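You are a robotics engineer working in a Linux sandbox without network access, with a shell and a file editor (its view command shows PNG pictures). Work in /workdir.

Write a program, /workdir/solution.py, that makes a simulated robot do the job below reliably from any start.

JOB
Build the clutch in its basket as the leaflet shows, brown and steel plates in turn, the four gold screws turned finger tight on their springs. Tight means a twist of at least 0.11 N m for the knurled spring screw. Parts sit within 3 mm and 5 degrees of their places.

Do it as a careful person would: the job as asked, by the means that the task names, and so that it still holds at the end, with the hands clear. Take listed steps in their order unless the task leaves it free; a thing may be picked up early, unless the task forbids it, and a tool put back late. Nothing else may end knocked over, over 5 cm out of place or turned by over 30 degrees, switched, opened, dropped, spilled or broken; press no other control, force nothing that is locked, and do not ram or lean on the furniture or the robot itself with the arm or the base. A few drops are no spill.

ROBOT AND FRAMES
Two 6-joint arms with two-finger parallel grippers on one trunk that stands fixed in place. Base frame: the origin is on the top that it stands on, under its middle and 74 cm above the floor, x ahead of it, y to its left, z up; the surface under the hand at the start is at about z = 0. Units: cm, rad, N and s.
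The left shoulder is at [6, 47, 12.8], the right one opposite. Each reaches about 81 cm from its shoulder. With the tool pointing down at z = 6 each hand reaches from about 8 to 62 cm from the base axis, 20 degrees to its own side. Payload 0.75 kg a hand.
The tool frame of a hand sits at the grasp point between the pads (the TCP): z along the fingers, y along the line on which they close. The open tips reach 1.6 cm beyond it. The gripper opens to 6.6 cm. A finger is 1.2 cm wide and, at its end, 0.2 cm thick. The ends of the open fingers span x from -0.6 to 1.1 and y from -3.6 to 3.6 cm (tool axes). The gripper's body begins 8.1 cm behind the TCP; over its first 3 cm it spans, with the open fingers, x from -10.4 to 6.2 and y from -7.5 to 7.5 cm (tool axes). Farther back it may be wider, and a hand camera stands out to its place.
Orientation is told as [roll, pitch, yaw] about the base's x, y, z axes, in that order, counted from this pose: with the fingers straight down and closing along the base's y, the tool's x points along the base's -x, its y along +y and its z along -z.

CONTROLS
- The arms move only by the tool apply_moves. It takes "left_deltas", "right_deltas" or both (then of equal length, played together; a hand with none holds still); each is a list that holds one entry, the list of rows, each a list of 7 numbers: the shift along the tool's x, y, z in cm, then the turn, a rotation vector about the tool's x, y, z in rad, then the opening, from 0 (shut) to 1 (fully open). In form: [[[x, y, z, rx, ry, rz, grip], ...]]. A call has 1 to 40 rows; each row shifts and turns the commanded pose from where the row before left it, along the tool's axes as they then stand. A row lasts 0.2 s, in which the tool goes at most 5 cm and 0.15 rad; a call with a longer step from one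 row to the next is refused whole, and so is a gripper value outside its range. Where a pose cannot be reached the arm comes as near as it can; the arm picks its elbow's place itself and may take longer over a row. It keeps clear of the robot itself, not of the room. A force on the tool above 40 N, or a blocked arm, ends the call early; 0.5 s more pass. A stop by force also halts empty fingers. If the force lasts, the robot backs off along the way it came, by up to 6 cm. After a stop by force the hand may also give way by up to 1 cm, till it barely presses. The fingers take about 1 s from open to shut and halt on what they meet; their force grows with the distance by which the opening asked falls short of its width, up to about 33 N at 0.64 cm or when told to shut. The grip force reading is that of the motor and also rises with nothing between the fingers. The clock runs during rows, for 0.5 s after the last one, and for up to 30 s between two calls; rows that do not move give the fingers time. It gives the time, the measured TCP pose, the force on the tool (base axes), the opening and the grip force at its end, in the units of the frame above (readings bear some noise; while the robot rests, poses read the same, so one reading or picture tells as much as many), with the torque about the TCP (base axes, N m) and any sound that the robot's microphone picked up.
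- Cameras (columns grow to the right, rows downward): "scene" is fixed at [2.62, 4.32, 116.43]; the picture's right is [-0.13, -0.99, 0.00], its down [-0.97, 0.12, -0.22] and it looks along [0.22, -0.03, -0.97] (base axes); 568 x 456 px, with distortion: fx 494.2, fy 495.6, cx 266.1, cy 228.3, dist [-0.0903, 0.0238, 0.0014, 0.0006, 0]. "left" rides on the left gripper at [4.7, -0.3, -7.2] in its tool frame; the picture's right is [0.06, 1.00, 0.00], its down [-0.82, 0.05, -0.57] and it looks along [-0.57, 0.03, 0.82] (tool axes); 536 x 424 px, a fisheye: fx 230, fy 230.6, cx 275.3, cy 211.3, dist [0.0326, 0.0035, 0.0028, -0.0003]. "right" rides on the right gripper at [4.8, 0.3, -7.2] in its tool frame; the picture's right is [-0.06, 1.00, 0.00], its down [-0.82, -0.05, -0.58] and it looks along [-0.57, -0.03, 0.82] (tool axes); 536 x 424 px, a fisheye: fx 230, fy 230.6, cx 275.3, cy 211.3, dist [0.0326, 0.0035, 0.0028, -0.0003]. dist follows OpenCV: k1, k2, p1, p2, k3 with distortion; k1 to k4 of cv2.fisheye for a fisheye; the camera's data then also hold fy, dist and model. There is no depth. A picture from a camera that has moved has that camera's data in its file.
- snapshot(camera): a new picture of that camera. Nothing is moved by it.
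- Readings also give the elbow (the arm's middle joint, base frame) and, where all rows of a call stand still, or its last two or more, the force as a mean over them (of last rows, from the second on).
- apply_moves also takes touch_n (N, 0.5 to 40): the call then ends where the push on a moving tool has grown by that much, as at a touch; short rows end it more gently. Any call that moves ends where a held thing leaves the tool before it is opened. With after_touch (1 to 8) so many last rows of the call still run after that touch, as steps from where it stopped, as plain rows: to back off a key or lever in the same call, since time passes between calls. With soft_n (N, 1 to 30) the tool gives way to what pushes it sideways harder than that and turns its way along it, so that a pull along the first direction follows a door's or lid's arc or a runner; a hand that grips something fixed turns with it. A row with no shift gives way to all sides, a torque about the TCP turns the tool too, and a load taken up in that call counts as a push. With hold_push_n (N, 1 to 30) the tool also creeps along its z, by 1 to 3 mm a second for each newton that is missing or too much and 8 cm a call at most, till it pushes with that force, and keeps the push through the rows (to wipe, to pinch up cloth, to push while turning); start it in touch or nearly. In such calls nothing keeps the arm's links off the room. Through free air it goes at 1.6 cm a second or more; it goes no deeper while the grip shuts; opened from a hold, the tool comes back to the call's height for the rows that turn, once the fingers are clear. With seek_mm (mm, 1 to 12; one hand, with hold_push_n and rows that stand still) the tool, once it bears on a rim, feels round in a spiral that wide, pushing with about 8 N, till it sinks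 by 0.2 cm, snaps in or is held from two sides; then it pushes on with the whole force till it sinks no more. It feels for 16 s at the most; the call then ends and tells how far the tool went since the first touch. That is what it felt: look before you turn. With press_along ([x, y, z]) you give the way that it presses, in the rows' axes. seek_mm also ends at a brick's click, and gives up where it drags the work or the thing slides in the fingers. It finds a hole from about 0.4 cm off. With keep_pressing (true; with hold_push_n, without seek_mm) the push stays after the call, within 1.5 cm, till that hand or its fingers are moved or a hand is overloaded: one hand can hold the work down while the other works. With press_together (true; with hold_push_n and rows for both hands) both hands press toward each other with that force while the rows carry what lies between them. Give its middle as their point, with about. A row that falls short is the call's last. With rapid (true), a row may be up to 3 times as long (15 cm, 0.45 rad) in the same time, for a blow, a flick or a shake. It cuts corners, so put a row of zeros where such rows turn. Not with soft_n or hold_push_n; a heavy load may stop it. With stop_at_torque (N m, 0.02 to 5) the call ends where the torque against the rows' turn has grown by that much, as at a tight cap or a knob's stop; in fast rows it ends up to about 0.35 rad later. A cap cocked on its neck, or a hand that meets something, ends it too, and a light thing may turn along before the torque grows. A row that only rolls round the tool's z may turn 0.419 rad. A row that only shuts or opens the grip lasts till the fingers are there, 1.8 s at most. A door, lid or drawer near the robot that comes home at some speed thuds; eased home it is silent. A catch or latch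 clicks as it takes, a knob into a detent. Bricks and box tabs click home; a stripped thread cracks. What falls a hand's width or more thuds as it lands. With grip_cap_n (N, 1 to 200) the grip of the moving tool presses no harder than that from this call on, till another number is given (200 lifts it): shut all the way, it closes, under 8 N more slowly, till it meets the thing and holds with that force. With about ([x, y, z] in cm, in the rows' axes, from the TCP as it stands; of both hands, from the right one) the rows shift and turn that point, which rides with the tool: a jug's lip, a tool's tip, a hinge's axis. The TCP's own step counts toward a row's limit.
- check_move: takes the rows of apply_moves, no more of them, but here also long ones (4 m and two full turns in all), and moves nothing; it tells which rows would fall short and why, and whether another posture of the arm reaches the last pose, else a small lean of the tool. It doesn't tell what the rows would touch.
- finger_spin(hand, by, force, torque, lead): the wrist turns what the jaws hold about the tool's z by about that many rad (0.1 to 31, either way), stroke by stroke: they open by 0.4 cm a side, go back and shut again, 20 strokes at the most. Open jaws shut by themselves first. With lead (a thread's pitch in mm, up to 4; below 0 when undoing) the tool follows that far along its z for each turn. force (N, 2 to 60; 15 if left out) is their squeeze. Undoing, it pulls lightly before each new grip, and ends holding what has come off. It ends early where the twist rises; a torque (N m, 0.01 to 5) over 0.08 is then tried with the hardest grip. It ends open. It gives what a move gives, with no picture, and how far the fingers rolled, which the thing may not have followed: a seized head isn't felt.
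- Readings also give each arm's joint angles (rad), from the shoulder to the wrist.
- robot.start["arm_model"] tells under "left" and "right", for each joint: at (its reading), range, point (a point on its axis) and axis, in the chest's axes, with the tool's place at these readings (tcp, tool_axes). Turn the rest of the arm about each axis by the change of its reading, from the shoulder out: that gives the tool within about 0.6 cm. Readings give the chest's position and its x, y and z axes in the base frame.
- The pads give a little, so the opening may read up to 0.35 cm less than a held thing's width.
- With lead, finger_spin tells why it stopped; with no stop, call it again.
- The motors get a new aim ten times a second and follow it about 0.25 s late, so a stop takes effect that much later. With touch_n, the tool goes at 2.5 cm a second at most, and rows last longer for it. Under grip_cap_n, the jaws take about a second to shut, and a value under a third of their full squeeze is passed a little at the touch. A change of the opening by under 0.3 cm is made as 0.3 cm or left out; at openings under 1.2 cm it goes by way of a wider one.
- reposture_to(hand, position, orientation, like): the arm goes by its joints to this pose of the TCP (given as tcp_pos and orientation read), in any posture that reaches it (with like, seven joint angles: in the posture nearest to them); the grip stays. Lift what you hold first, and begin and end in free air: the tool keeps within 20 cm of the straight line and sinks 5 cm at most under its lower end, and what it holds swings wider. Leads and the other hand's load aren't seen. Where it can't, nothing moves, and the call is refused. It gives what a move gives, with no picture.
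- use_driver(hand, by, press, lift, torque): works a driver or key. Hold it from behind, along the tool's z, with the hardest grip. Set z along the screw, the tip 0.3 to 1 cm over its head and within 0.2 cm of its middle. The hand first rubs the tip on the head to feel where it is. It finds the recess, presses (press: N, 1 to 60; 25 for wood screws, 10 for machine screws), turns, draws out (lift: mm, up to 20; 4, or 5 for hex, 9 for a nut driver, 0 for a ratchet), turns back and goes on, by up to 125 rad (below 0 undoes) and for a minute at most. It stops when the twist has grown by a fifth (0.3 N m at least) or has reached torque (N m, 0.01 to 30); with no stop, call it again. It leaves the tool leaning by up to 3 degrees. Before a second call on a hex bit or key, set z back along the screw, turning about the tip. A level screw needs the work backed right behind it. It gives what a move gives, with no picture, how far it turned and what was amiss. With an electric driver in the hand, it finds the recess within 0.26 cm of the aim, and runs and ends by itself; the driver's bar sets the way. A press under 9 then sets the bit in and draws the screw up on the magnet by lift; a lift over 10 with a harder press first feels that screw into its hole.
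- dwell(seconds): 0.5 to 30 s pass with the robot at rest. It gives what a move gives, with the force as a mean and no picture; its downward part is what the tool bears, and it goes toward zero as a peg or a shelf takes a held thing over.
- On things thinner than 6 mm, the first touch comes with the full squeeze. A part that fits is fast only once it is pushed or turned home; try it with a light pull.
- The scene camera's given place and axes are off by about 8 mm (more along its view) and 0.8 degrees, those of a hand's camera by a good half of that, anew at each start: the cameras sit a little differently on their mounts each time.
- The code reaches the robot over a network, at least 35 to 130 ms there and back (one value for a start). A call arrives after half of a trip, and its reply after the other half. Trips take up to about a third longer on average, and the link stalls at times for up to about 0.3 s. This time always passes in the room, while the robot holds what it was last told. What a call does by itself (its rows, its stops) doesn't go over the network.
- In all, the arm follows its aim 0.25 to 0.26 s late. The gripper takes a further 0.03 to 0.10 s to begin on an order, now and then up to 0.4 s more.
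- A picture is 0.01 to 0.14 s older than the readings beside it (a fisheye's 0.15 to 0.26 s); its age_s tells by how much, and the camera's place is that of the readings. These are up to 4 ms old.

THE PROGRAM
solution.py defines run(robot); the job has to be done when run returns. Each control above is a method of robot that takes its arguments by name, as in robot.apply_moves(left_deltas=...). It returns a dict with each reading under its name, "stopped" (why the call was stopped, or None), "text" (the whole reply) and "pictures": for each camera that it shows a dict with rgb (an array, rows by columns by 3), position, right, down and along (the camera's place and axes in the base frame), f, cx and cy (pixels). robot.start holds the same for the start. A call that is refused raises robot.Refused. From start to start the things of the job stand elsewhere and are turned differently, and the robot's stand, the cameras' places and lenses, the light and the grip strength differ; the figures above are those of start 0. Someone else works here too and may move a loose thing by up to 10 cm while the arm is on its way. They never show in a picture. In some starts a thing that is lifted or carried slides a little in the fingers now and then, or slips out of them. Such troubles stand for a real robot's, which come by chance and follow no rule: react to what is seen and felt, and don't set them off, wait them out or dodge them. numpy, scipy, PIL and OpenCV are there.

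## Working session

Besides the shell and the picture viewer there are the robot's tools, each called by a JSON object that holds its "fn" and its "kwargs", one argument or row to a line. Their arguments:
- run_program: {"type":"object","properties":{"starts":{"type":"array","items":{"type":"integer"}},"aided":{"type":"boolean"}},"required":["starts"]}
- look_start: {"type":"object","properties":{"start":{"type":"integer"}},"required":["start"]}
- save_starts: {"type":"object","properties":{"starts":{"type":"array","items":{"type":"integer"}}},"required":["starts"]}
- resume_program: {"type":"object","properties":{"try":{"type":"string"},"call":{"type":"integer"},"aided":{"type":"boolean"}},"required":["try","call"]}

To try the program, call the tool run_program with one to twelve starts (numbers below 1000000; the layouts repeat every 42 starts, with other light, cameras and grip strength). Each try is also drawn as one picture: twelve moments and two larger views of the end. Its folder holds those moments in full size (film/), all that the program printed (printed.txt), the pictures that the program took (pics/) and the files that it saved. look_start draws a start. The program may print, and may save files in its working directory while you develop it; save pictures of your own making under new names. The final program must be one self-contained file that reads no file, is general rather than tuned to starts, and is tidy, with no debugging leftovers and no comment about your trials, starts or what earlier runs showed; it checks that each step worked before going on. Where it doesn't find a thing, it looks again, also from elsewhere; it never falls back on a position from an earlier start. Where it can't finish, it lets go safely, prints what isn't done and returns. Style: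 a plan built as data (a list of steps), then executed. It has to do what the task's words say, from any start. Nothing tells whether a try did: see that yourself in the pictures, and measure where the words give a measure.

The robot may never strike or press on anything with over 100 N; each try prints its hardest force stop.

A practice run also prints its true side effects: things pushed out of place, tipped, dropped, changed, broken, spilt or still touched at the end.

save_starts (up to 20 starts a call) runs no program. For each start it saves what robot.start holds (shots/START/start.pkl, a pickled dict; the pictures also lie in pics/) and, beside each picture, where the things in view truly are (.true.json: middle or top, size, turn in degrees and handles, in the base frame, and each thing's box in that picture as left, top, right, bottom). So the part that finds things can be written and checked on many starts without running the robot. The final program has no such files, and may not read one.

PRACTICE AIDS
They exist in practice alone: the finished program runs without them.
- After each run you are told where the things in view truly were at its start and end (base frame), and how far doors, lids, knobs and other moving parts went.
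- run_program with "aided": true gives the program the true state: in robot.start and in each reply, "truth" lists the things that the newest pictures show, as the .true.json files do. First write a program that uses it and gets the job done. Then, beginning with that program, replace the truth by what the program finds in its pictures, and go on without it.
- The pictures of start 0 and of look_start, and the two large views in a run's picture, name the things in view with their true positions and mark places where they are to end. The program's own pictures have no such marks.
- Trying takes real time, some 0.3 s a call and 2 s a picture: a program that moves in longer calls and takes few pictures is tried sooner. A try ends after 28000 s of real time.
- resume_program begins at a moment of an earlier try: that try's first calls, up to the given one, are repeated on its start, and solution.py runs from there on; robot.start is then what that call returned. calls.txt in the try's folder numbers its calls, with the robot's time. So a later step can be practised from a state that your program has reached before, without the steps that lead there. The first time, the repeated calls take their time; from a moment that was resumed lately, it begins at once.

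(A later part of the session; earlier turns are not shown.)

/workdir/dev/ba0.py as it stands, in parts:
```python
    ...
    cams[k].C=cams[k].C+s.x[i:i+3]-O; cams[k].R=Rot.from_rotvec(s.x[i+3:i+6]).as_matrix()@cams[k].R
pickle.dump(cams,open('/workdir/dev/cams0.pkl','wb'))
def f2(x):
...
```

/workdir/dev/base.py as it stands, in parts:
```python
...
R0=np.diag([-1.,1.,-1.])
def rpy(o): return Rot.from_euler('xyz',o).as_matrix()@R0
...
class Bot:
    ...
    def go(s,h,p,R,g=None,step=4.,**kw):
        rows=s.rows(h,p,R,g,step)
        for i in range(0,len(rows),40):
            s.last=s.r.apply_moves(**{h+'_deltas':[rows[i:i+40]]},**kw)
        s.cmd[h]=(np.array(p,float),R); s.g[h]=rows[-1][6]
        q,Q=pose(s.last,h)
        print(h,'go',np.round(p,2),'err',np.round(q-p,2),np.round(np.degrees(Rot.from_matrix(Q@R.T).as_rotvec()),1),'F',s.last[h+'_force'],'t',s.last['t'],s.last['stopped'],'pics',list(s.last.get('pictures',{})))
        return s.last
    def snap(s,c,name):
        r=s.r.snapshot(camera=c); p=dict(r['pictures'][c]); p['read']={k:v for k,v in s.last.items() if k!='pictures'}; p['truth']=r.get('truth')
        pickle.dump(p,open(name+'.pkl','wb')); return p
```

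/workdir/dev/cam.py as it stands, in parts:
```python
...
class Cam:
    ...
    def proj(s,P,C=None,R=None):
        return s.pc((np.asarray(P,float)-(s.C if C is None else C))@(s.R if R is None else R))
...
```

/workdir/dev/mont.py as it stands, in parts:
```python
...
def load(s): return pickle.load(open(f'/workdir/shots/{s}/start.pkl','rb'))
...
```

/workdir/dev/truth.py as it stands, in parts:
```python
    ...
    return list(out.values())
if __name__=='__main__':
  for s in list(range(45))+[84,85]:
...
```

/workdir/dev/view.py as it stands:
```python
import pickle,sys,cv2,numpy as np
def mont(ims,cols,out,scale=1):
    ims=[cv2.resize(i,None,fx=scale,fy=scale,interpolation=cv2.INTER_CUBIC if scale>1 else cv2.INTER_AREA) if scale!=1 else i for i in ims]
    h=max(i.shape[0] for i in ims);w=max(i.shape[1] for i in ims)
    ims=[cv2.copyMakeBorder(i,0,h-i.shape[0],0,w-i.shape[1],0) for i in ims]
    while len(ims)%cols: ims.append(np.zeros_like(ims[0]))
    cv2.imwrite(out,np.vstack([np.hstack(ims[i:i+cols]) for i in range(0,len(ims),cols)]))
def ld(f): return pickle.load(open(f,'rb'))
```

View /workdir/dev/a.png

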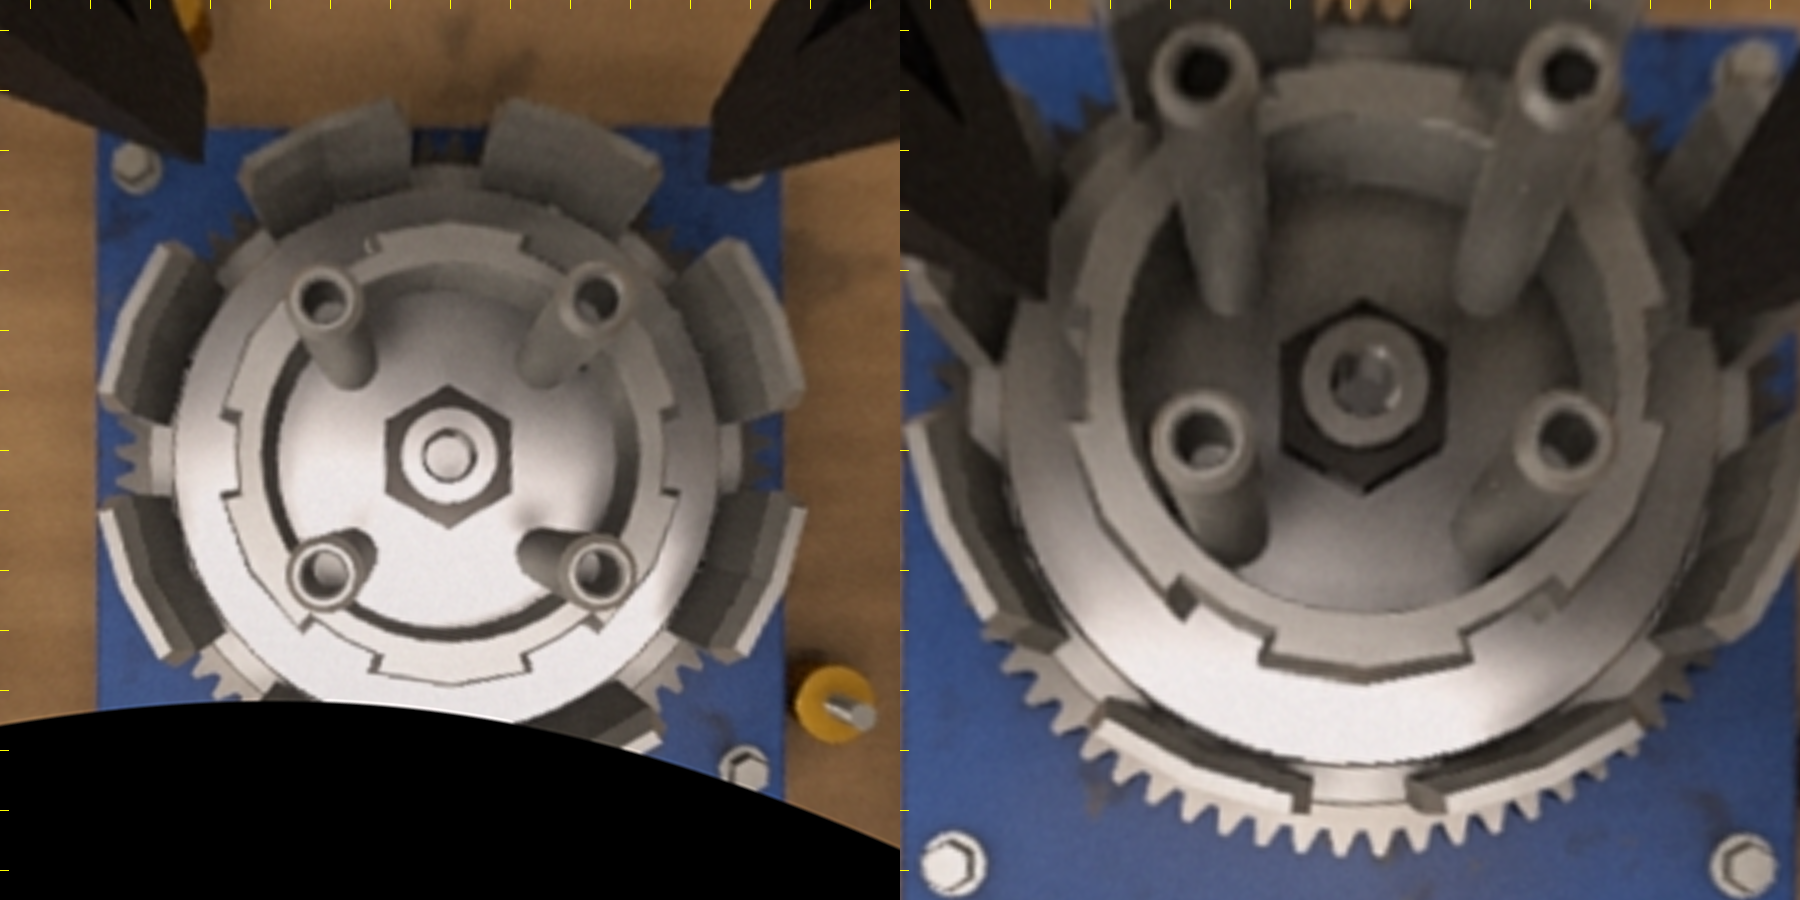

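```bash
cd /workdir; cat > dev/geo.py <<'E'
import sys; sys.path.insert(0,'/workdir/dev')
from view import *; from cam import *
def seg(a,b,n,m=0.12):
    a=np.array(a,float);b=np.array(b,float); t=np.linspace(m,1-m,n)[:,None]
    return a+(b-a)*t, np.tile((b-a)/np.linalg.norm(b-a),(n,1))
def circ(c,r,z,n,a0=0,a1=2*np.pi):
    a=a0+(a1-a0)*(np.arange(n)+.5)/n
    return np.stack([c[0]+r*np.cos(a),c[1]+r*np.sin(a),np.full(n,z)],1),np.stack([-np.sin(a),np.cos(a),0*a],1)
def rz(a): return Rot.from_rotvec([0,0,a]).as_matrix()
def rep(e,n,ph=0,mirror=False):
    P,T=e
    if mirror: P=np.vstack([P,P*[1,-1,1]]);T=np.vstack([T,T*[1,-1,1]])
    return np.vstack([P@rz(ph+2*np.pi*k/n).T for k in range(n)]),np.vstack([T@rz(ph+2*np.pi*k/n).T for k in range(n)])
Q0=dict(H=1.2,bo=7.0,wr=.62,wz=1.3,po=1.805,pz=8.6,phr=.37,pr=.6,pcz=8.35,bz=6.1,br=5.99,bx=5.83,by=1.05,sw=.7,
 hz=6.1,hi=3.13,hg=3.5,lv=3.9,lx=3.63,ly=1.3,fz=4.2,fr=5.4,cz=5.4,cr=.85,chr=.42,nz=5.1,nr=1.25,kz=3.6,kr=5.95)
def model(q,C):
    E={}
    E['blue']=rep(seg((8,-8,q['H']),(8,8,q['H']),30,.02),4)
    E['wash']=rep(circ((q['bo'],q['bo']),q['wr'],q['wz'],12),4)
    E['phole']=rep(circ((q['po'],q['po']),q['phr'],q['pz'],12),4)
    E['prim']=rep(circ((q['po'],q['po']),q['pr'],q['pcz'],14),4)
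    P=[];T=[]
    for sx in(1,-1):
        for sy in (1,-1):
            c=np.array([sx,sy])*q['po']; d=C[:2]-c; D=np.linalg.norm(d); a=np.arctan2(d[1],d[0]); w=np.arccos(min(.99,q['pr']/D))
            for s in(1,-1):
                p=c+q['pr']*np.array([np.cos(a+s*w),np.sin(a+s*w)]); e=seg((*p,5),(*p,8.3),6); P.append(e[0]);T.append(e[1])
    E['pside']=np.vstack(P),np.vstack(T)
    v=(q['br']*np.cos(np.pi/8),q['br']*np.sin(np.pi/8),q['bz'])
    E['btop']=rep(seg((q['bx'],q['by'],q['bz']),v,4),8,mirror=True)
    E['bslot']=rep(seg((q['bx']+.07,q['sw'],q['kz']),(q['bx']+.07,q['sw'],5.4),4),8,mirror=True)
    E['hin']=circ((0,0),q['hi'],q['hz'],48)
    E['hgr']=rep(circ((0,0),q['hg'],q['hz'],3,-.12,.12),6,np.pi/6)
    E['lobe']=rep(seg((q['lv'],0,q['hz']),(q['lx'],q['ly'],q['hz']),4),6,mirror=True)
    E['fl']=circ((0,0),q['fr'],q['fz'],64)
    E['boss']=circ((0,0),q['cr'],q['cz'],16)
    E['chole']=circ((0,0),q['chr'],q['cz'],12)
    E['nut']=rep(seg((q['nr'],0,q['nz']),(q['nr']/2,q['nr']*.866,q['nz']),3,.2),6)
    E['kfl']=rep(circ((0,0),q['kr'],q['kz'],3,-.08,.08),8)
    return E
def height(q):
    g=np.arange(-9,9.001,.05);X,Y=np.meshgrid(g,g,indexing='ij');r=np.hypot(X,Y);a=np.arctan2(Y,X)
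    H=np.where(np.maximum(abs(X),abs(Y))<8,q['H'],0.)
    H[r<6.6]=2.4;H[r<q['kr']]=q['kz'];H[r<q['fr']]=q['fz']
    s8=abs(r*np.sin((a+np.pi/8)%(np.pi/4)-np.pi/8));s6=abs(r*np.sin(a%(np.pi/3)-np.pi/6))
    H[(r>5.62)&(r<5.97)&(s8>q['sw'])]=q['bz']
    H[(r>q['hi'])&((r<q['hg'])|((r<q['lv'])&(s6>.7)))]=q['hz']
    H[r<q['nr']*.9]=q['nz'];H[r<q['cr']]=q['cz']
    H[np.hypot(abs(X)-q['po'],abs(Y)-q['po'])<q['pr']]=q['pcz']
    return ndi.grey_erosion(H,size=3)
def visible(P,C,H):
    d=C-P;d/=np.linalg.norm(d,axis=1)[:,None]
    S=P[:,None]+d[:,None]*np.arange(.25,12,.12)[None,:,None]
    i=np.clip(np.round((S[...,:2]+9)/.05).astype(int),0,360)
    return ~(H[i[...,0],i[...,1]]>S[...,2]+.02).any(1)
def measure(c,P,T,L,img):
    uv=c.proj(P);t=c.proj(P+T*.01)-uv;t/=np.linalg.norm(t,axis=1)[:,None];n=t[:,::-1]*[1,-1]
    s=np.arange(-L-1,L+1.01,.5)
    pr=0
    for w in(-1,0,1):
        g=(uv[:,None]+n[:,None]*s[None,:,None]+t[:,None]*w).astype(np.float32)
        pr=pr+cv2.remap(img,g[...,0],g[...,1],cv2.INTER_CUBIC)/3
    G=np.linalg.norm(pr[:,2:]-pr[:,:-2],axis=2);s=s[1:-1]
    pk=(G[:,1:-1]>G[:,:-2])&(G[:,1:-1]>=G[:,2:])
    sc=np.where(pk,np.minimum(G[:,1:-1],25)*np.exp(-.5*(s[1:-1]/L*1.3)**2),0)
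    j=sc.argmax(1)+1;i=np.arange(len(P));a,b,d=G[i,j-1],G[i,j],G[i,j+1]
    off=s[j]+.5*.5*(a-d)/np.minimum(a-2*b+d,-1e-6)
    return uv+n*off[:,None],n,np.where(sc.max(1)>0,b,0)
def prep(c):
    c.img=cv2.GaussianBlur(c.rgb.astype(np.float32),(0,0),.6)
    dark=(cv2.GaussianBlur(c.rgb,(0,0),1.5).max(2)<48).astype(np.uint8)
    dark=cv2.morphologyEx(dark,cv2.MORPH_OPEN,np.ones((5,5)));n,l=cv2.connectedComponents(dark)
    c.mask=cv2.dilate((l==l[-3,3]).astype(np.uint8),np.ones((9,9)))>0
def inimg(c,P):
    uv=c.proj(P);ok=(uv>4).all(1)&(uv<[531,419]).all(1);i=np.clip(uv.astype(int),0,[535,423])
    return ok&~c.mask[i[:,1],i[:,0]]
def cat(E): return np.vstack([e[0] for e in E.values()]),np.vstack([e[1] for e in E.values()]),np.concatenate([[k]*len(e[0]) for k,e in E.items()])
def joint(cams,q,free,Ls,model=model,height=height):
    for L in Ls:
        H=height(q);M=[]
        for c in cams:
            P,T,nm=cat(model(q,c.C));ok=visible(P,c.C,H)&inimg(c,P)
            m,n,s=measure(c,P,T,L,c.img);ok&=s>6;M.append((ok,m[ok],n[ok],nm[ok]))
        for it in range(4):
            rs=[];Js=[]
            for k,(c,(ok,m,n,nm)) in enumerate(zip(cams,M)):
                P=cat(model(q,c.C))[0][ok];f=lambda P,C=None,R=None:((c.proj(P,C,R)-m)*n).sum(1)
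                r=f(P);J=np.zeros((len(r),len(free)+6*len(cams)))
                for j,a in enumerate(free): J[:,j]=(f(cat(model({**q,a:q[a]+1e-4},c.C))[0][ok])-r)/1e-4
                for j in range(3):
                    e=np.eye(3)[j]*1e-5
                    J[:,len(free)+6*k+j]=(f(P,c.C+e)-r)/1e-5;J[:,len(free)+6*k+3+j]=(f(P,None,Rot.from_rotvec(e).as_matrix()@c.R)-r)/1e-5
                rs.append(r);Js.append(J)
            r=np.concatenate(rs);J=np.vstack(Js);w=1/(1+(r/(.2*L))**2)
            x=-np.linalg.solve(J.T@(J*w[:,None])+np.eye(J.shape[1])*5,J.T@(w*r))
            for j,a in enumerate(free): q[a]+=x[j]
            for k,c in enumerate(cams):
                d=x[len(free)+6*k:][:6];c.C=c.C+d[:3];c.R=Rot.from_rotvec(d[3:]).as_matrix()@c.R
    nm=np.concatenate([m[3] for m in M])
    print({str(k):(int((nm==k).sum()),round(float(np.median(abs(r[nm==k]))),2)) for k in np.unique(nm)})
    print({k:round(float(v),3) for k,v in q.items()})
def draw(c,q,sc=4,model=model,height=height):
    P,T,nm=cat(model(q,c.C));ok=visible(P,c.C,height(q))&inimg(c,P);uv=c.proj(P[ok])
    im=cv2.resize(c.rgb[:,:,::-1],None,fx=sc,fy=sc,interpolation=cv2.INTER_CUBIC)
    for p in (uv+.5)*sc-.5: cv2.circle(im,tuple(np.round(p).astype(int)),1,(0,255,0),-1)
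    a=np.maximum(uv.min(0)*sc-10,0).astype(int);b=(uv.max(0)*sc+10).astype(int)
    return im[a[1]:b[1],a[0]:b[0]][::-1,::-1]
if __name__=='__main__':
    cams=list(pickle.load(open('/workdir/dev/cams0.pkl','rb')).values())
    for c in cams: prep(c)
    q=dict(Q0)
    joint(cams,q,[k for k in q if k!='H'],[4,3,3,2,2,1.5,1.5])
    pickle.dump((cams,q),open('/workdir/dev/g1.pkl','wb'))
    mont([draw(cams[i],q) for i in (2,4)],2,'/workdir/dev/a.png')
E
time python3 dev/geo.py
```

```text
{'blue': (429, 0.11), 'boss': (80, 0.11), 'bslot': (232, 0.35), 'btop': (217, 0.52), 'chole': (60, 0.5), 'fl': (229, 0.61), 'hgr': (64, 0.18), 'hin': (212, 0.21), 'kfl': (99, 0.38), 'lobe': (245, 0.12), 'nut': (84, 0.14), 'phole': (264, 0.32), 'prim': (283, 0.21), 'pside': (204, 0.28), 'wash': (167, 0.19)}
{'H': 1.2, 'bo': 6.946, 'wr': 0.563, 'wz': 1.457, 'po': 1.793, 'pz': 8.657, 'phr': 0.271, 'pr': 0.52, 'pcz': 8.602, 'bz': 6.119, 'br': 5.957, 'bx': 5.612, 'by': 1.854, 'sw': 0.689, 'hz': 6.079, 'hi': 3.15, 'hg': 3.508, 'lv': 3.825, 'lx': 3.622, 'ly': 1.282, 'fz': 4.36, 'fr': 5.155, 'cz': 5.489, 'cr': 0.835, 'chr': 0.472, 'nz': 5.125, 'nr': 1.308, 'kz': 4.096, 'kr': 5.722}
real	0m9.513s
user	0m11.354s
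sys	0m0.184s
```

View /workdir/dev/a.png

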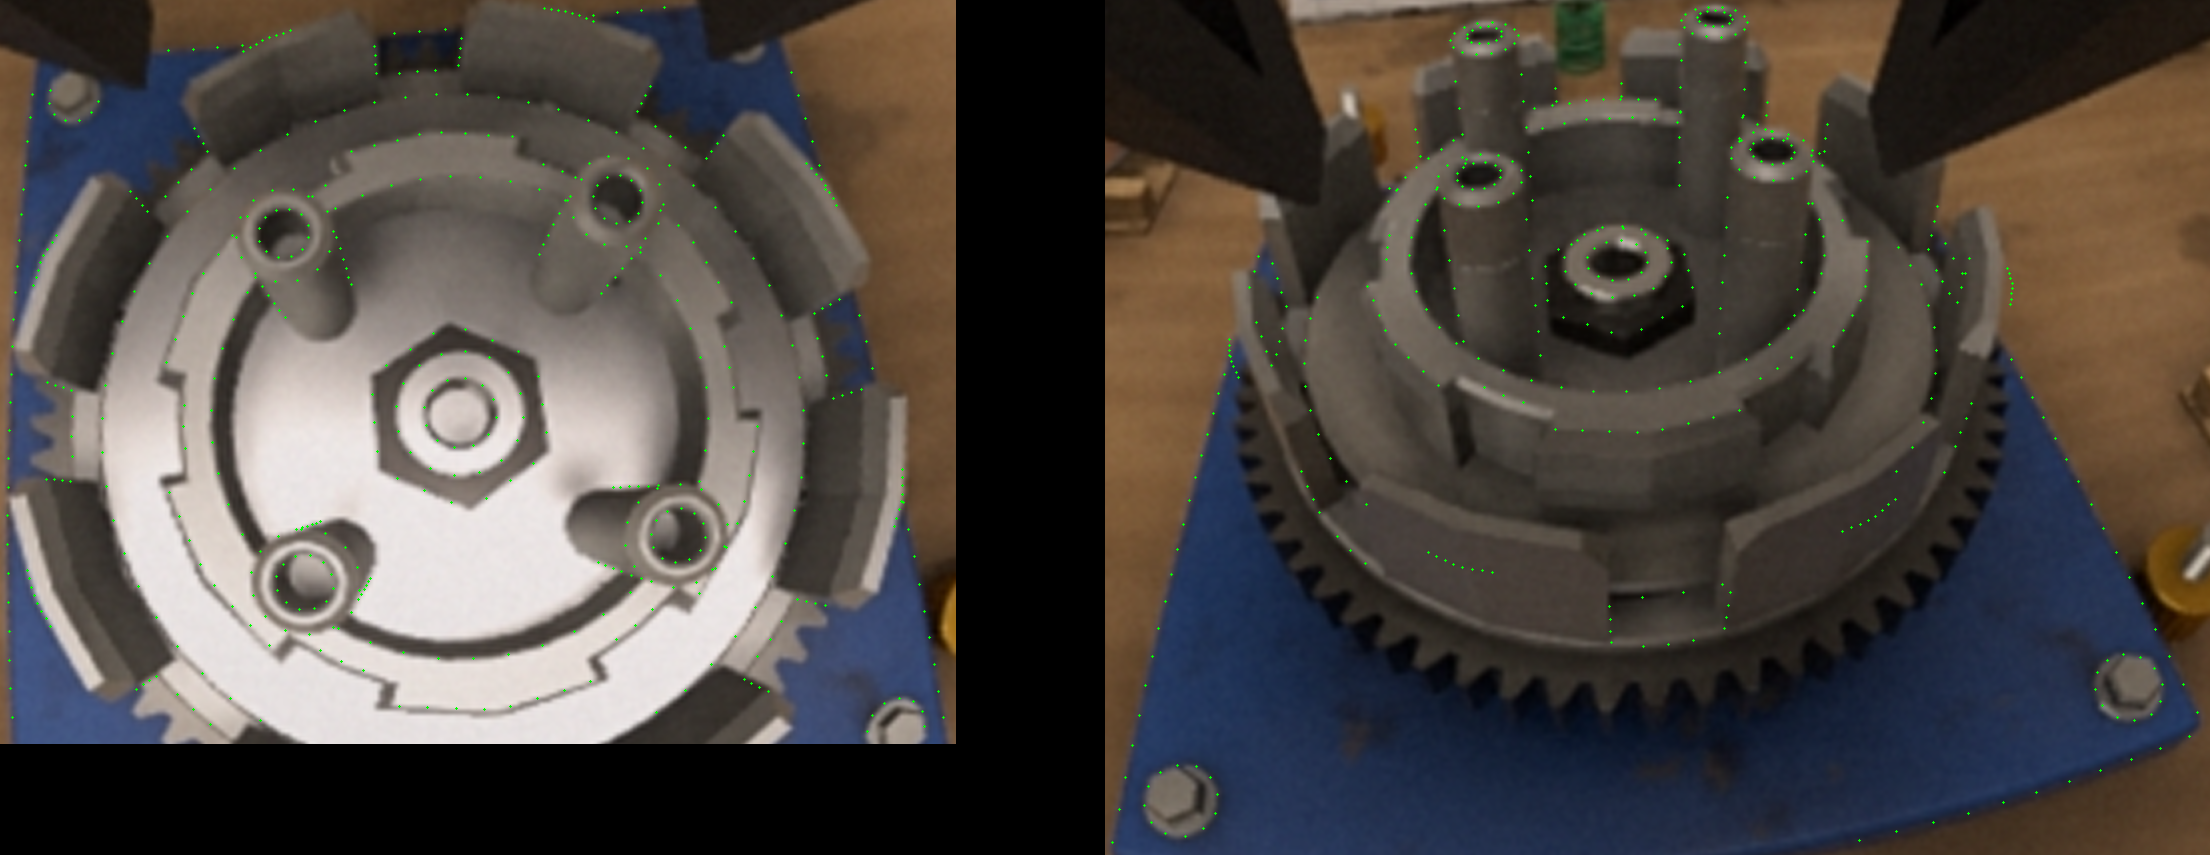

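```bash
cd /workdir; python3 - <<'E'
import sys; sys.path.insert(0,'/workdir/dev')
from geo import *
cams,q=pickle.load(open('dev/g1.pkl','rb'))
known={'g1':((19.7,3.3,1.2),'g'),'g2':((49.1,-.3,1.2),'g'),'g3':((37.9,-20.7,1.2),'g'),'s1':((44.5,6.7,.7),'s'),'s2':((27.2,-9.6,.7),'s'),'s3':((19.4,-16.8,.7),'s')}
obs=[]
for c in cams:
    hsv=cv2.cvtColor(c.rgb,cv2.COLOR_RGB2HSV).astype(int)
    for kind,m in (('g',(hsv[...,0]>35)&(hsv[...,0]<90)&(hsv[...,1]>90)&(hsv[...,2]>20)),('s',(hsv[...,0]>10)&(hsv[...,0]<28)&(hsv[...,1]>200)&(hsv[...,2]>40))):
        n,l=cv2.connectedComponents(m.astype(np.uint8))
        for i in range(1,n):
            ys,xs=np.nonzero(l==i)
            if len(xs)<40 or c.mask[ys,xs].any(): continue
            h=cv2.convexHull(np.c_[xs,ys]);M=cv2.moments(h);uv=np.array([M['m10'],M['m01']])/M['m00']
            p=c.hit(uv,1)
            for k,(P,kk) in known.items():
                if kk==kind and np.linalg.norm(p[:2]+[33,0]-P[:2])<3: obs.append((c,k,uv)); 
def f(x): return np.concatenate([c.proj((np.array(known[k][0])-x[:3])/x[3])-uv for c,k,uv in obs])
s=least_squares(f,[33,0,0,1],loss='soft_l1');print(s.x,[(k,np.round(r,1)) for (c,k,uv),r in zip(obs,s.fun.reshape(-1,2))])
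for c in cams: print(c.C0,(c.C*s.x[3]+s.x[:3]-c.C0).round(2),np.degrees(Rot.from_matrix(c.R@c.R0.T).as_rotvec()).round(2))
E
```

```text
[33.03777     0.03623089 -0.40702816  1.06881994] [('g3', array([0.4, 0.3])), ('g2', array([ 0.2, -0.1])), ('s3', array([-1. ,  0.2])), ('s2', array([ 1.3, -0.8])), ('s1', array([-0.1,  0.6])), ('g2', array([ 0.4, -0.1])), ('s2', array([-5.5,  0.2])), ('s2', array([ 2.6, -0.9])), ('s1', array([-0.1,  0.5])), ('g3', array([-0. ,  0.4])), ('g2', array([ 0.2, -0.2])), ('s2', array([ 2.8, -0.1])), ('s2', array([-5.1, -6. ])), ('g1', array([-1.5,  1.1])), ('g2', array([ 0.1, -0.4])), ('s3', array([-0.9,  0.2])), ('s2', array([ 1. , -0.5])), ('s1', array([-0. ,  0.4])), ('g3', array([0.3, 0.7])), ('g2', array([0.2, 0.4])), ('s2', array([ 0.9, -1.1])), ('g1', array([-1.2,  0.1])), ('g2', array([0.5, 0.1])), ('s3', array([-0.6,  0.2])), ('s2', array([-5.3,  4.4])), ('s2', array([ 0.9, -2.1]))]
[28.36  0.08 23.38] [-0.53  0.36  0.87] [ 0.04 -0.75 -2.06]
[28.51  0.33 17.6 ] [-0.52  0.56  0.96] [ 0.12 -0.76 -1.95]
[33.09  0.11 18.38] [-1.06  0.6   0.65] [ 0.12 -0.68 -1.87]
[23.31  0.6  17.45] [-0.11  0.59  0.74] [ 0.29 -0.79 -1.92]
[22.5   0.39 15.24] [-0.92  0.66  0.65] [ 1.56  0.24 -1.62]
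[23.14 -5.65 17.65] [-0.51  0.58  0.69] [ 0.07 -0.76 -1.9 ]
```

```bash
cd /workdir; cat dev/base.py > solution.py; cat >> solution.py <<'E'
def run(robot):
    b=Bot(robot)
    b.go('left',[30,30,25],rpy([0,0,0]))
    k=0
    for p,o in [([30,-8,24],[0,0,0]),([33,-10,17],[0,0,0]),([30,6,20],[0,0,0]),([33,-10,15],[0,0,1.57]),([33,0,13],[0,0,1.57]),([33,0,13],[0,0,.8]),([33,0,13],[0,0,-.8]),([33,-2,13],[0,0,-1.57]),([33,0,12],[0,-.3,0]),([30,0,12],[0,-.7,0]),([36,0,12],[0,.3,0]),([39,0,12],[0,0,0]),([33,-4,12],[0,0,0]),([33,-14,12],[0,0,1.57]),([33,-11,6],[.5,0,1.57]),([33,-11,6],[0,-.5,1.57]),([33,-14,15],[0,0,1.57])]:
        if k==14: k+=1; continue
        b.go('right',p,rpy(o)); b.snap('right',f'g{k}'); k+=1
    P=np.array([33,0,15.]); R=rpy([0,0,0]); k=0
    b.go('right',P,R)
    for ax in range(3):
        for d in [1]*5+[-1]*10+[1]*5:
            P[ax]+=.3*d
            b.go('right',P,R); p=b.snap('right',f'c{k}'); k+=1
    for j,(ax,sg) in enumerate([(0,1),(0,-1),(1,1),(1,-1),(2,1),(2,-1)]):
        e=np.eye(3)[ax]*sg
        b.go('right',P+3*e,R); b.go('right',P,R); b.snap('right',f'd{j}a')
        rows=[]; last=np.zeros(3)
        for i,a in enumerate([1.6,-1.4,1.2,-1,.8,-.6,.45,-.3,.15,0]):
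            v=np.array([.6,.6,.6])*a*np.array([1,1,1]); rows+=[[*map(float,R.T@(v-last)),0,0,0,1],[0,0,0,0,0,0,1]]; last=v
        b.last=robot.apply_moves(right_deltas=[rows]); print(b.last['right_tcp_pos'],b.last['right_orientation'],b.last['right_force'])
        b.snap('right',f'd{j}b')
    b.go('right',[33,-12,25],R)
    for g in (1,.75,.5,.3,.2,.1,0):
        b.go('right',[33,-12,25],R,g); print(b.last['right_grip_width'],b.last['right_gripper_force']); b.snap('right',f'f{int(g*100)}')
    b.go('right',[33,-8,25],rpy([0,0,0]),.3)
    b.go('left',[33,14,28],rpy([0,0,-1.57]))
    for k,(p,o) in enumerate([([33,8,27],[0,-.9,-1.57]),([33,3,25],[0,-.9,-1.57])]):
        b.go('left',p,rpy(o)); b.snap('left',f'h{k}')
    b.go('left',[33,6,25],rpy([0,-.9,-1.57]))
    b.go('right',[33,-8,25],rpy([0,0,1.57]),.3)
    b.go('left',[33,3,25],rpy([0,-.9,-1.57])); b.snap('left','h2')
E
```

```text
(no output)
```

{"fn": "run_program", "kwargs": {
  "starts": [0]
}}

```text
start 0: the program ran to its end; ended at 144 s after 209 calls; force stops 0; side effects: none; picture: runs/006_start0/film.png
truly, at the start (base frame, cm): brown friction plate middle [28.5, 19.0, 1.5], turned -90.0 degrees; steel clutch plate middle [28.5, -19.0, 1.4], turned -90.0 degrees; brown friction plate middle [28.5, 35.0, 1.5], turned -90.0 degrees; steel clutch plate middle [28.5, -35.0, 1.4], turned -90.0 degrees; brown friction plate middle [44.5, 19.0, 1.5], turned -90.0 degrees; clutch lifter middle [48.3, -44.7, 1.7], turned -32.0 degrees; pressure plate middle [49.6, 39.3, 1.3], turned -138.0 degrees; green clutch spring middle [38.8, -31.9, 1.2], turned 77.0 degrees; green clutch spring middle [49.1, -0.3, 1.2], turned -78.0 degrees; green clutch spring middle [19.7, 3.3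, 1.2], turned -141.0 degrees; green clutch spring middle [37.9, -20.7, 1.2], turned 1.0 degrees; knurled spring screw middle [44.5, 6.7, 1.2], turned 86.0 degrees; knurled spring screw middle [19.4, -16.8, 1.2], turned 103.0 degrees; knurled spring screw middle [27.2, -42.6, 1.2], turned 59.0 degrees; knurled spring screw middle [27.2, -9.6, 1.2], turned 61.0 degrees; leaflet middle [63.9, -9.9, 13.3], turned -88.0 degrees
truly, at the end (base frame, cm): brown friction plate middle [28.5, 19.0, 1.5], turned -90.0 degrees; steel clutch plate middle [28.5, -19.0, 1.4], turned -90.0 degrees; brown friction plate middle [28.5, 35.0, 1.5], turned -90.0 degrees; steel clutch plate middle [28.5, -35.0, 1.4], turned -90.0 degrees; brown friction plate middle [44.5, 19.0, 1.5], turned -90.0 degrees; clutch lifter middle [48.3, -44.7, 1.7], turned -32.0 degrees; pressure plate middle [49.6, 39.3, 1.3], turned -138.0 degrees; green clutch spring middle [38.8, -31.9, 1.2], turned 77.0 degrees; green clutch spring middle [49.1, -0.3, 1.2], turned -78.0 degrees; green clutch spring middle [19.7, 3.3, 1.2], turned -141.0 degrees; green clutch spring middle [37.9, -20.7, 1.2], turned 1.0 degrees; knurled spring screw middle [44.5, 6.7, 1.2], turned 86.0 degrees; knurled spring screw middle [19.4, -16.8, 1.2], turned 103.0 degrees; knurled spring screw middle [27.2, -42.6, 1.2], turned 59.0 degrees; knurled spring screw middle [27.2, -9.6, 1.2], turned 61.0 degrees; leaflet middle [63.9, -9.9, 13.3], turned -88.0 degrees
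.1] F [9.2, 14.1, 1.8] t 100.5 None pics []
[33.78, -4.32, 13.63] [-0.009, 0.004, 0.0] [0.6, 1.6, 0.2]
right go [33. -3. 15.] err [ 0.86 -3.95 -1.49] [-0.6  0.3 -0.1] F [8.2, 13.4, 1.7] t 106.0 None pics []
right go [33. -0. 15.] err [ 0.78 -4.45 -0.69] [-0.1 -0.1  0.1] F [-8.3, -11.7, -3.9] t 106.7 None pics []
[33.91, -4.31, 13.63] [-0.007, 0.003, 0.002] [5.2, 6.9, 0.1]
right go [33. -0. 18.] err [ 0.76 -4.56 -2.1 ] [-1.1  0.6  0.1] F [-0.2, -1.8, -5.0] t 112.3 None pics []
right go [33. -0. 15.] err [ 0.94 -4.3  -1.22] [-0.3  0.1  0. ] F [7.2, 10.1, 3.0] t 113.0 None pics []
[33.8, -4.4, 13.63] [-0.011, 0.005, -0.002] [0.7, 2.6, -1.5]
right go [33. -0. 12.] err [ 0.98 -4.21 -0.38] [ 0.4 -0.4 -0.1] F [1.0, 2.0, 3.1] t 118.5 None pics []
right go [33. -0. 15.] err [ 0.78 -4.43 -1.54] [-0.7  0.3  0. ] F [-2.3, -6.1, -3.7] t 119.3 None pics []
[33.75, -4.34, 13.99] [-0.004, 0.0, 0.0] [1.5, 0.8, 0.9]
right go [ 33 -12  25] err [ 0.91 -4.2  -1.15] [-0.1  0.  -0.1] F [6.8, 8.6, 3.8] t 125.4 None pics []
right go [ 33 -12  25] err [ 0.84 -4.27 -1.22] [-0.2  0.2  0. ] F [8.0, 9.0, 4.0] t 126.2 None pics []
6.6 0.1
right go [ 33 -12  25] err [ 0.82 -4.3  -1.23] [-0.2  0.2  0. ] F [7.8, 10.1, 4.0] t 127.3 None pics []
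5.0 0.0
right go [ 33 -12  25] err [ 0.82 -4.31 -1.23] [-0.1  0.2  0. ] F [6.5, 7.1, 2.4] t 128.4 None pics []
3.3 0.1
right go [ 33 -12  25] err [ 0.82 -4.31 -1.22] [-0.1  0.2  0. ] F [5.5, 7.0, 2.6] t 129.4 None pics []
2.01 0.0
right go [ 33 -12  25] err [ 0.82 -4.32 -1.22] [-0.1  0.1  0. ] F [6.1, 7.9, 3.1] t 130.3 None pics []
1.29 0.1
right go [ 33 -12  25] err [ 0.82 -4.32 -1.22] [-0.1  0.1  0. ] F [5.3, 7.4, 3.4] t 131.4 None pics []
0.59 0.1
right go [ 33 -12  25] err [ 0.8  -4.35 -1.18] [-0.1  0.1  0. ] F [6.8, 7.3, 3.2] t 132.4 None pics []
0.0 25.9
right go [33 -8 25] err [ 0.71 -4.69 -0.91] [ 0.1 -0.1  0.2] F [-7.2, -8.0, -6.4] t 133.3 None pics []
left go [33 14 28] err [-0.07  0.28  0.06] [0.1 0.2 0.9] F [-8.1, 9.1, -7.6] t 136.3 None pics []
left go [33  8 27] err [-0.07 -0.22 -0.39] [ 0.9  0.6 -0.5] F [6.8, -8.5, 3.3] t 138.2 None pics []
left go [33  3 25] err [-0.2   0.36 -0.12] [ 0.3  0.2 -0.2] F [-6.1, 6.9, -4.3] t 139.3 None pics []
left go [33  6 25] err [ 0.06 -0.22 -0.38] [0.3 0.3 0.2] F [7.3, -7.6, 1.4] t 140.2 None pics []
right go [33 -8 25] err [ 0.73 -4.59 -0.81] [ 0.   0.1 -0.5] F [-7.9, -9.5, -6.1] t 143.1 None pics []
left go [33  3 25] err [-0.39  0.36 -0.2 ] [ 0.3  0.2 -0.2] F [-5.8, 7.2, -3.4] t 143.9 None pics []
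```

```bash
cd /workdir; sed -n 1,82p runs/006_start0/printed.txt | cut -c1-150 | sed 's/None pics \[\]//; s/right go//' | awk 'NR<=38 || NR%2==0'; python3 - <<'E'
import pickle
for k in (13,15,16):
    print(pickle.load(open(f'/workdir/runs/006_start0/g{k}.pkl','rb'))['read']['text'][-700:]) if k==15 else 0
E
```

```text
left go [30 30 25] err [ 0.   -0.46 -0.08] [-0.   0.1  0.3] F [5.9, -5.3, 4.4] t 1.4 
 [30 -8 24] err [ 0.02 -0.39  0.02] [-0.2  0.1  0.3] F [-5.2, -11.0, -6.4] t 2.4 
 [ 33 -10  17] err [-0.1   0.19 -0.25] [-0.2  0.1  0. ] F [6.2, 8.7, 2.0] t 3.4 
 [30  6 20] err [ 0.83 -4.58 -0.65] [-0.1 -0.2  0.2] F [-3.8, -9.5, -1.8] t 5.2 
 [ 33 -10  15] err [ 0.52 -4.17 -1.29] [-0.4  0.3 -0.2] F [6.9, 9.7, 1.5] t 8.3 
 [33  0 13] err [ 0.6  -4.71 -0.86] [-0.2  0.   0.1] F [-7.2, -12.5, -3.4] t 9.5 
 [33  0 13] err [ 0.69 -4.56 -0.81] [-0.1 -0.1  0.5] F [-6.3, -10.9, -1.9] t 11.4 
 [33  0 13] err [ 0.67 -4.54 -0.85] [-0.2  0.   0.7] F [-7.6, -10.0, -0.9] t 14.4 
 [33 -2 13] err [ 0.59 -4.17 -1.58] [-0.5  0.3  1. ] F [8.0, 12.9, 0.8] t 16.3 
 [33  0 12] err [ 0.96 -4.36 -1.56] [-0.7  0.5 -0.7] F [6.2, 12.2, -0.7] t 19.4 
 [30  0 12] err [ 0.79 -4.4  -1.61] [-0.5  0.2 -0.3] F [3.8, 11.4, -2.5] t 20.8 
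 [36  0 12] err [ 0.72 -4.29 -0.7 ] [-0.1 -0.2  0. ] F [-12.8, -14.6, -3.7] t 23.1 
 [39  0 12] err [ 0.93 -4.29 -1.87] [-0.5  1.   0. ] F [13.1, 15.7, 0.9] t 24.4 
 [33 -4 12] err [ 0.94 -4.17 -1.67] [-0.3  0.5  0.3] F [8.0, 9.5, -0.8] t 25.5 
 [ 33 -14  12] err [ 0.67 -4.22 -1.24] [-0.1  0.4  0.1] F [7.7, 8.3, 0.9] t 28.5 
 [ 33 -11   6] err [ 0.69 -4.21 -0.31] [ 0.5 -0.5  0.7] F [0.3, 1.0, 3.4] t 30.0 
 [ 33 -14  15] err [ 0.63 -4.88 -1.19] [ 0.2  0.6 -0.1] F [-2.6, -4.2, -2.5] t 31.5 
 [33.  0. 15.] err [ 1.05 -4.74 -0.81] [0.1 0.1 0.2] F [-7.7, -12.9, -3.4] t 34.6 
 [33.3  0.  15. ] err [ 0.83 -4.61 -0.82] [0.1 0.  0. ] F [-7.8, -12.2, -2.9] t 35.4 
 [33.6  0.  15. ] err [ 0.63 -4.46 -0.78] [0.1 0.1 0.1] F [-8.9, -12.4, -4.2] t 36.3 
 [33.9  0.  15. ] err [ 0.59 -4.38 -0.85] [0.1 0.1 0.1] F [-9.5, -12.9, -3.4] t 37.1 
 [34.2  0.  15. ] err [ 0.54 -4.29 -0.78] [-0.   0.1  0.2] F [-9.4, -12.8, -4.4] t 38.0 
 [34.5  0.  15. ] err [ 0.58 -4.33 -0.77] [0.1 0.1 0.1] F [-9.3, -11.9, -3.5] t 38.8 
 [34.2  0.  15. ] err [ 0.9  -4.31 -0.77] [0.1 0.  0.1] F [0.0, -1.4, 1.0] t 39.7 
 [33.9  0.  15. ] err [ 1.15 -4.42 -1.2 ] [-0.1  0.2  0. ] F [7.1, 9.5, 2.0] t 40.5 
 [33.6  0.  15. ] err [ 1.15 -4.36 -1.48] [-0.4  0.4  0.1] F [8.5, 11.8, 2.3] t 41.4 
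 [33.3  0.  15. ] err [ 1.14 -4.44 -1.72] [-0.6  0.5  0. ] F [10.2, 14.9, 1.1] t 42.2 
 [33.  0. 15.] err [ 1.17 -4.42 -1.71] [-0.6  0.5  0. ] F [9.2, 14.7, 1.1] t 43.1 
 [32.7  0.  15. ] err [ 1.2  -4.39 -1.73] [-0.6  0.5  0. ] F [9.9, 14.2, 2.3] t 44.0 
 [32.4  0.  15. ] err [ 1.06 -4.35 -1.8 ] [-0.6  0.5  0. ] F [10.3, 13.5, 1.7] t 44.8 
 [32.1  0.  15. ] err [ 1.17 -4.43 -1.71] [-0.6  0.5  0. ] F [9.9, 14.6, 1.5] t 45.7 
 [31.8  0.  15. ] err [ 1.13 -4.39 -1.74] [-0.6  0.5  0.1] F [8.7, 14.2, 1.0] t 46.5 
 [31.5  0.  15. ] err [ 1.12 -4.4  -1.65] [-0.6  0.5  0. ] F [9.2, 13.8, 2.6] t 47.4 
 [31.8  0.  15. ] err [ 0.81 -4.42 -1.64] [-0.6  0.5  0. ] F [1.3, 2.6, -1.8] t 48.2 
 [32.1  0.  15. ] err [ 0.51 -4.39 -1.39] [-0.5  0.5  0.1] F [-4.6, -6.9, -3.5] t 49.1 
 [32.4  0.  15. ] err [ 0.44 -4.37 -1.14] [-0.2  0.3  0.2] F [-6.0, -7.9, -4.5] t 50.0 
 [32.7  0.  15. ] err [ 0.5  -4.38 -0.75] [0.1 0.1 0.1] F [-7.2, -11.0, -2.5] t 50.8 
 [33.  0. 15.] err [ 0.47 -4.46 -0.82] [0.1 0.1 0.1] F [-9.0, -12.6, -3.6] t 51.7 
 [33.   0.6 15. ] err [ 0.78 -4.61 -0.8 ] [0.1 0.1 0.1] F [-7.5, -12.0, -3.9] t 53.4 
 [33.   1.2 15. ] err [ 0.96 -4.72 -0.72] [ 0.1  0.1 -0. ] F [-8.2, -12.9, -4.6] t 55.2 
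 [33.   1.2 15. ] err [ 0.94 -4.34 -0.81] [0.2 0.  0. ] F [2.0, 2.4, 2.1] t 56.9 
 [33.   0.6 15. ] err [ 0.73 -4.13 -1.79] [-0.8  0.5  0. ] F [9.3, 15.3, 0.9] t 58.6 
 [33. -0. 15.] err [ 0.54 -3.97 -1.75] [-0.7  0.4  0.1] F [8.7, 15.1, 1.6] t 60.3 
 [33.  -0.6 15. ] err [ 0.6  -4.1  -1.67] [-0.7  0.4  0.1] F [8.8, 13.7, 1.4] t 62.0 
 [33.  -1.2 15. ] err [ 0.62 -4.03 -1.67] [-0.7  0.4  0.1] F [8.2, 15.0, 1.5] t 63.8 
 [33.  -1.2 15. ] err [ 0.58 -4.37 -1.64] [-0.8  0.5  0.1] F [-2.6, -2.7, -4.1] t 65.5 
 [33.  -0.6 15. ] err [ 0.8  -4.64 -0.75] [-0.1 -0.   0.1] F [-7.5, -13.0, -3.8] t 67.2 
 [33. -0. 15.] err [ 0.95 -4.64 -0.75] [0. 0. 0.] F [-7.6, -12.4, -2.5] t 68.9 
 [33.  -0.  15.6] err [ 0.92 -4.65 -1.08] [-0.2  0.1 -0.1] F [-6.5, -10.9, -3.4] t 70.6 
 [33.  -0.  16.2] err [ 0.93 -4.62 -1.06] [-0.2  0.1  0. ] F [-5.4, -9.8, -3.6] t 72.4 
 [33.  -0.  16.2] err [ 0.95 -4.5  -0.74] [ 0.  -0.1  0. ] F [-0.3, -1.7, -0.1] t 74.2 
 [33.  -0.  15.6] err [ 1.   -4.39 -0.57] [ 0.2 -0.2  0. ] F [2.9, 3.7, 4.1] t 75.9 
 [33. -0. 15.] err [ 1.01 -4.38 -0.54] [ 0.3 -0.3  0. ] F [2.4, 4.3, 3.2] t 77.7 
 [33.  -0.  14.4] err [ 1.   -4.39 -0.52] [ 0.3 -0.3  0. ] F [2.7, 2.2, 2.7] t 79.4 
 [33.  -0.  13.8] err [ 1.03 -4.36 -0.37] [ 0.5 -0.4  0. ] F [0.6, 0.9, 2.4] t 81.1 
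 [33.  -0.  13.8] err [ 0.92 -4.49 -0.72] [ 0.1 -0.1  0. ] F [-5.5, -9.6, -2.4] t 82.8 
 [33.  -0.  14.4] err [ 0.82 -4.64 -1.08] [-0.3  0.1  0. ] F [-5.2, -8.2, -3.7] t 84.5 
 [33. -0. 15.] err [ 0.84 -4.61 -1.17] [-0.3  0.1  0. ] F [-5.7, -10.3, -4.3] t 86.2 
 [33. -0. 15.] err [ 1.07 -4.39 -1.74] [-0.7  0.4  0.3] F [8.9, 13.9, 1.4] t 87.9 
 [30. -0. 15.] err [ 0.85 -4.08 -1.66] [-0.7  0.3  0.4] F [8.1, 13.7, 1.2] t 93.4 
ft_orientation: [0.0, 0.004, 0.004]
left_force: [2.0, -1.1, 0.8]
left_torque: [0.02, -0.01, 0.12]
left_grip_width: 6.6
left_gripper_force: 0.1
left_joint angles: [0.625, -0.211, 0.0, 1.737, 0.002, 1.62, 0.628]
left_elbow: [5.6, 47.29, 43.41]
right_tcp_pos: [33.69, -15.21, 5.69]
right_orientation: [-0.01, -0.508, 1.587]
right_force: [0.3, 1.0, 3.4]
right_torque: [-0.04, 0.01, -0.03]
right_grip_width: 6.6
right_gripper_force: 0.0
right_joint angles: [0.674, 0.185, 0.0, 2.03, 0.632, 0.693, -1.356]
right_elbow: [14.89, -39.9, 41.21]
right joints allow a turn about the tool's z of: [4.363, -1.571]
chest position: [-0.01, -0.01, 12.8]
chest axes: [[1.0, 0.0, 0.0], [0.0, 1.0, 0.0], [0.0, 0.0, 1.0]]
```

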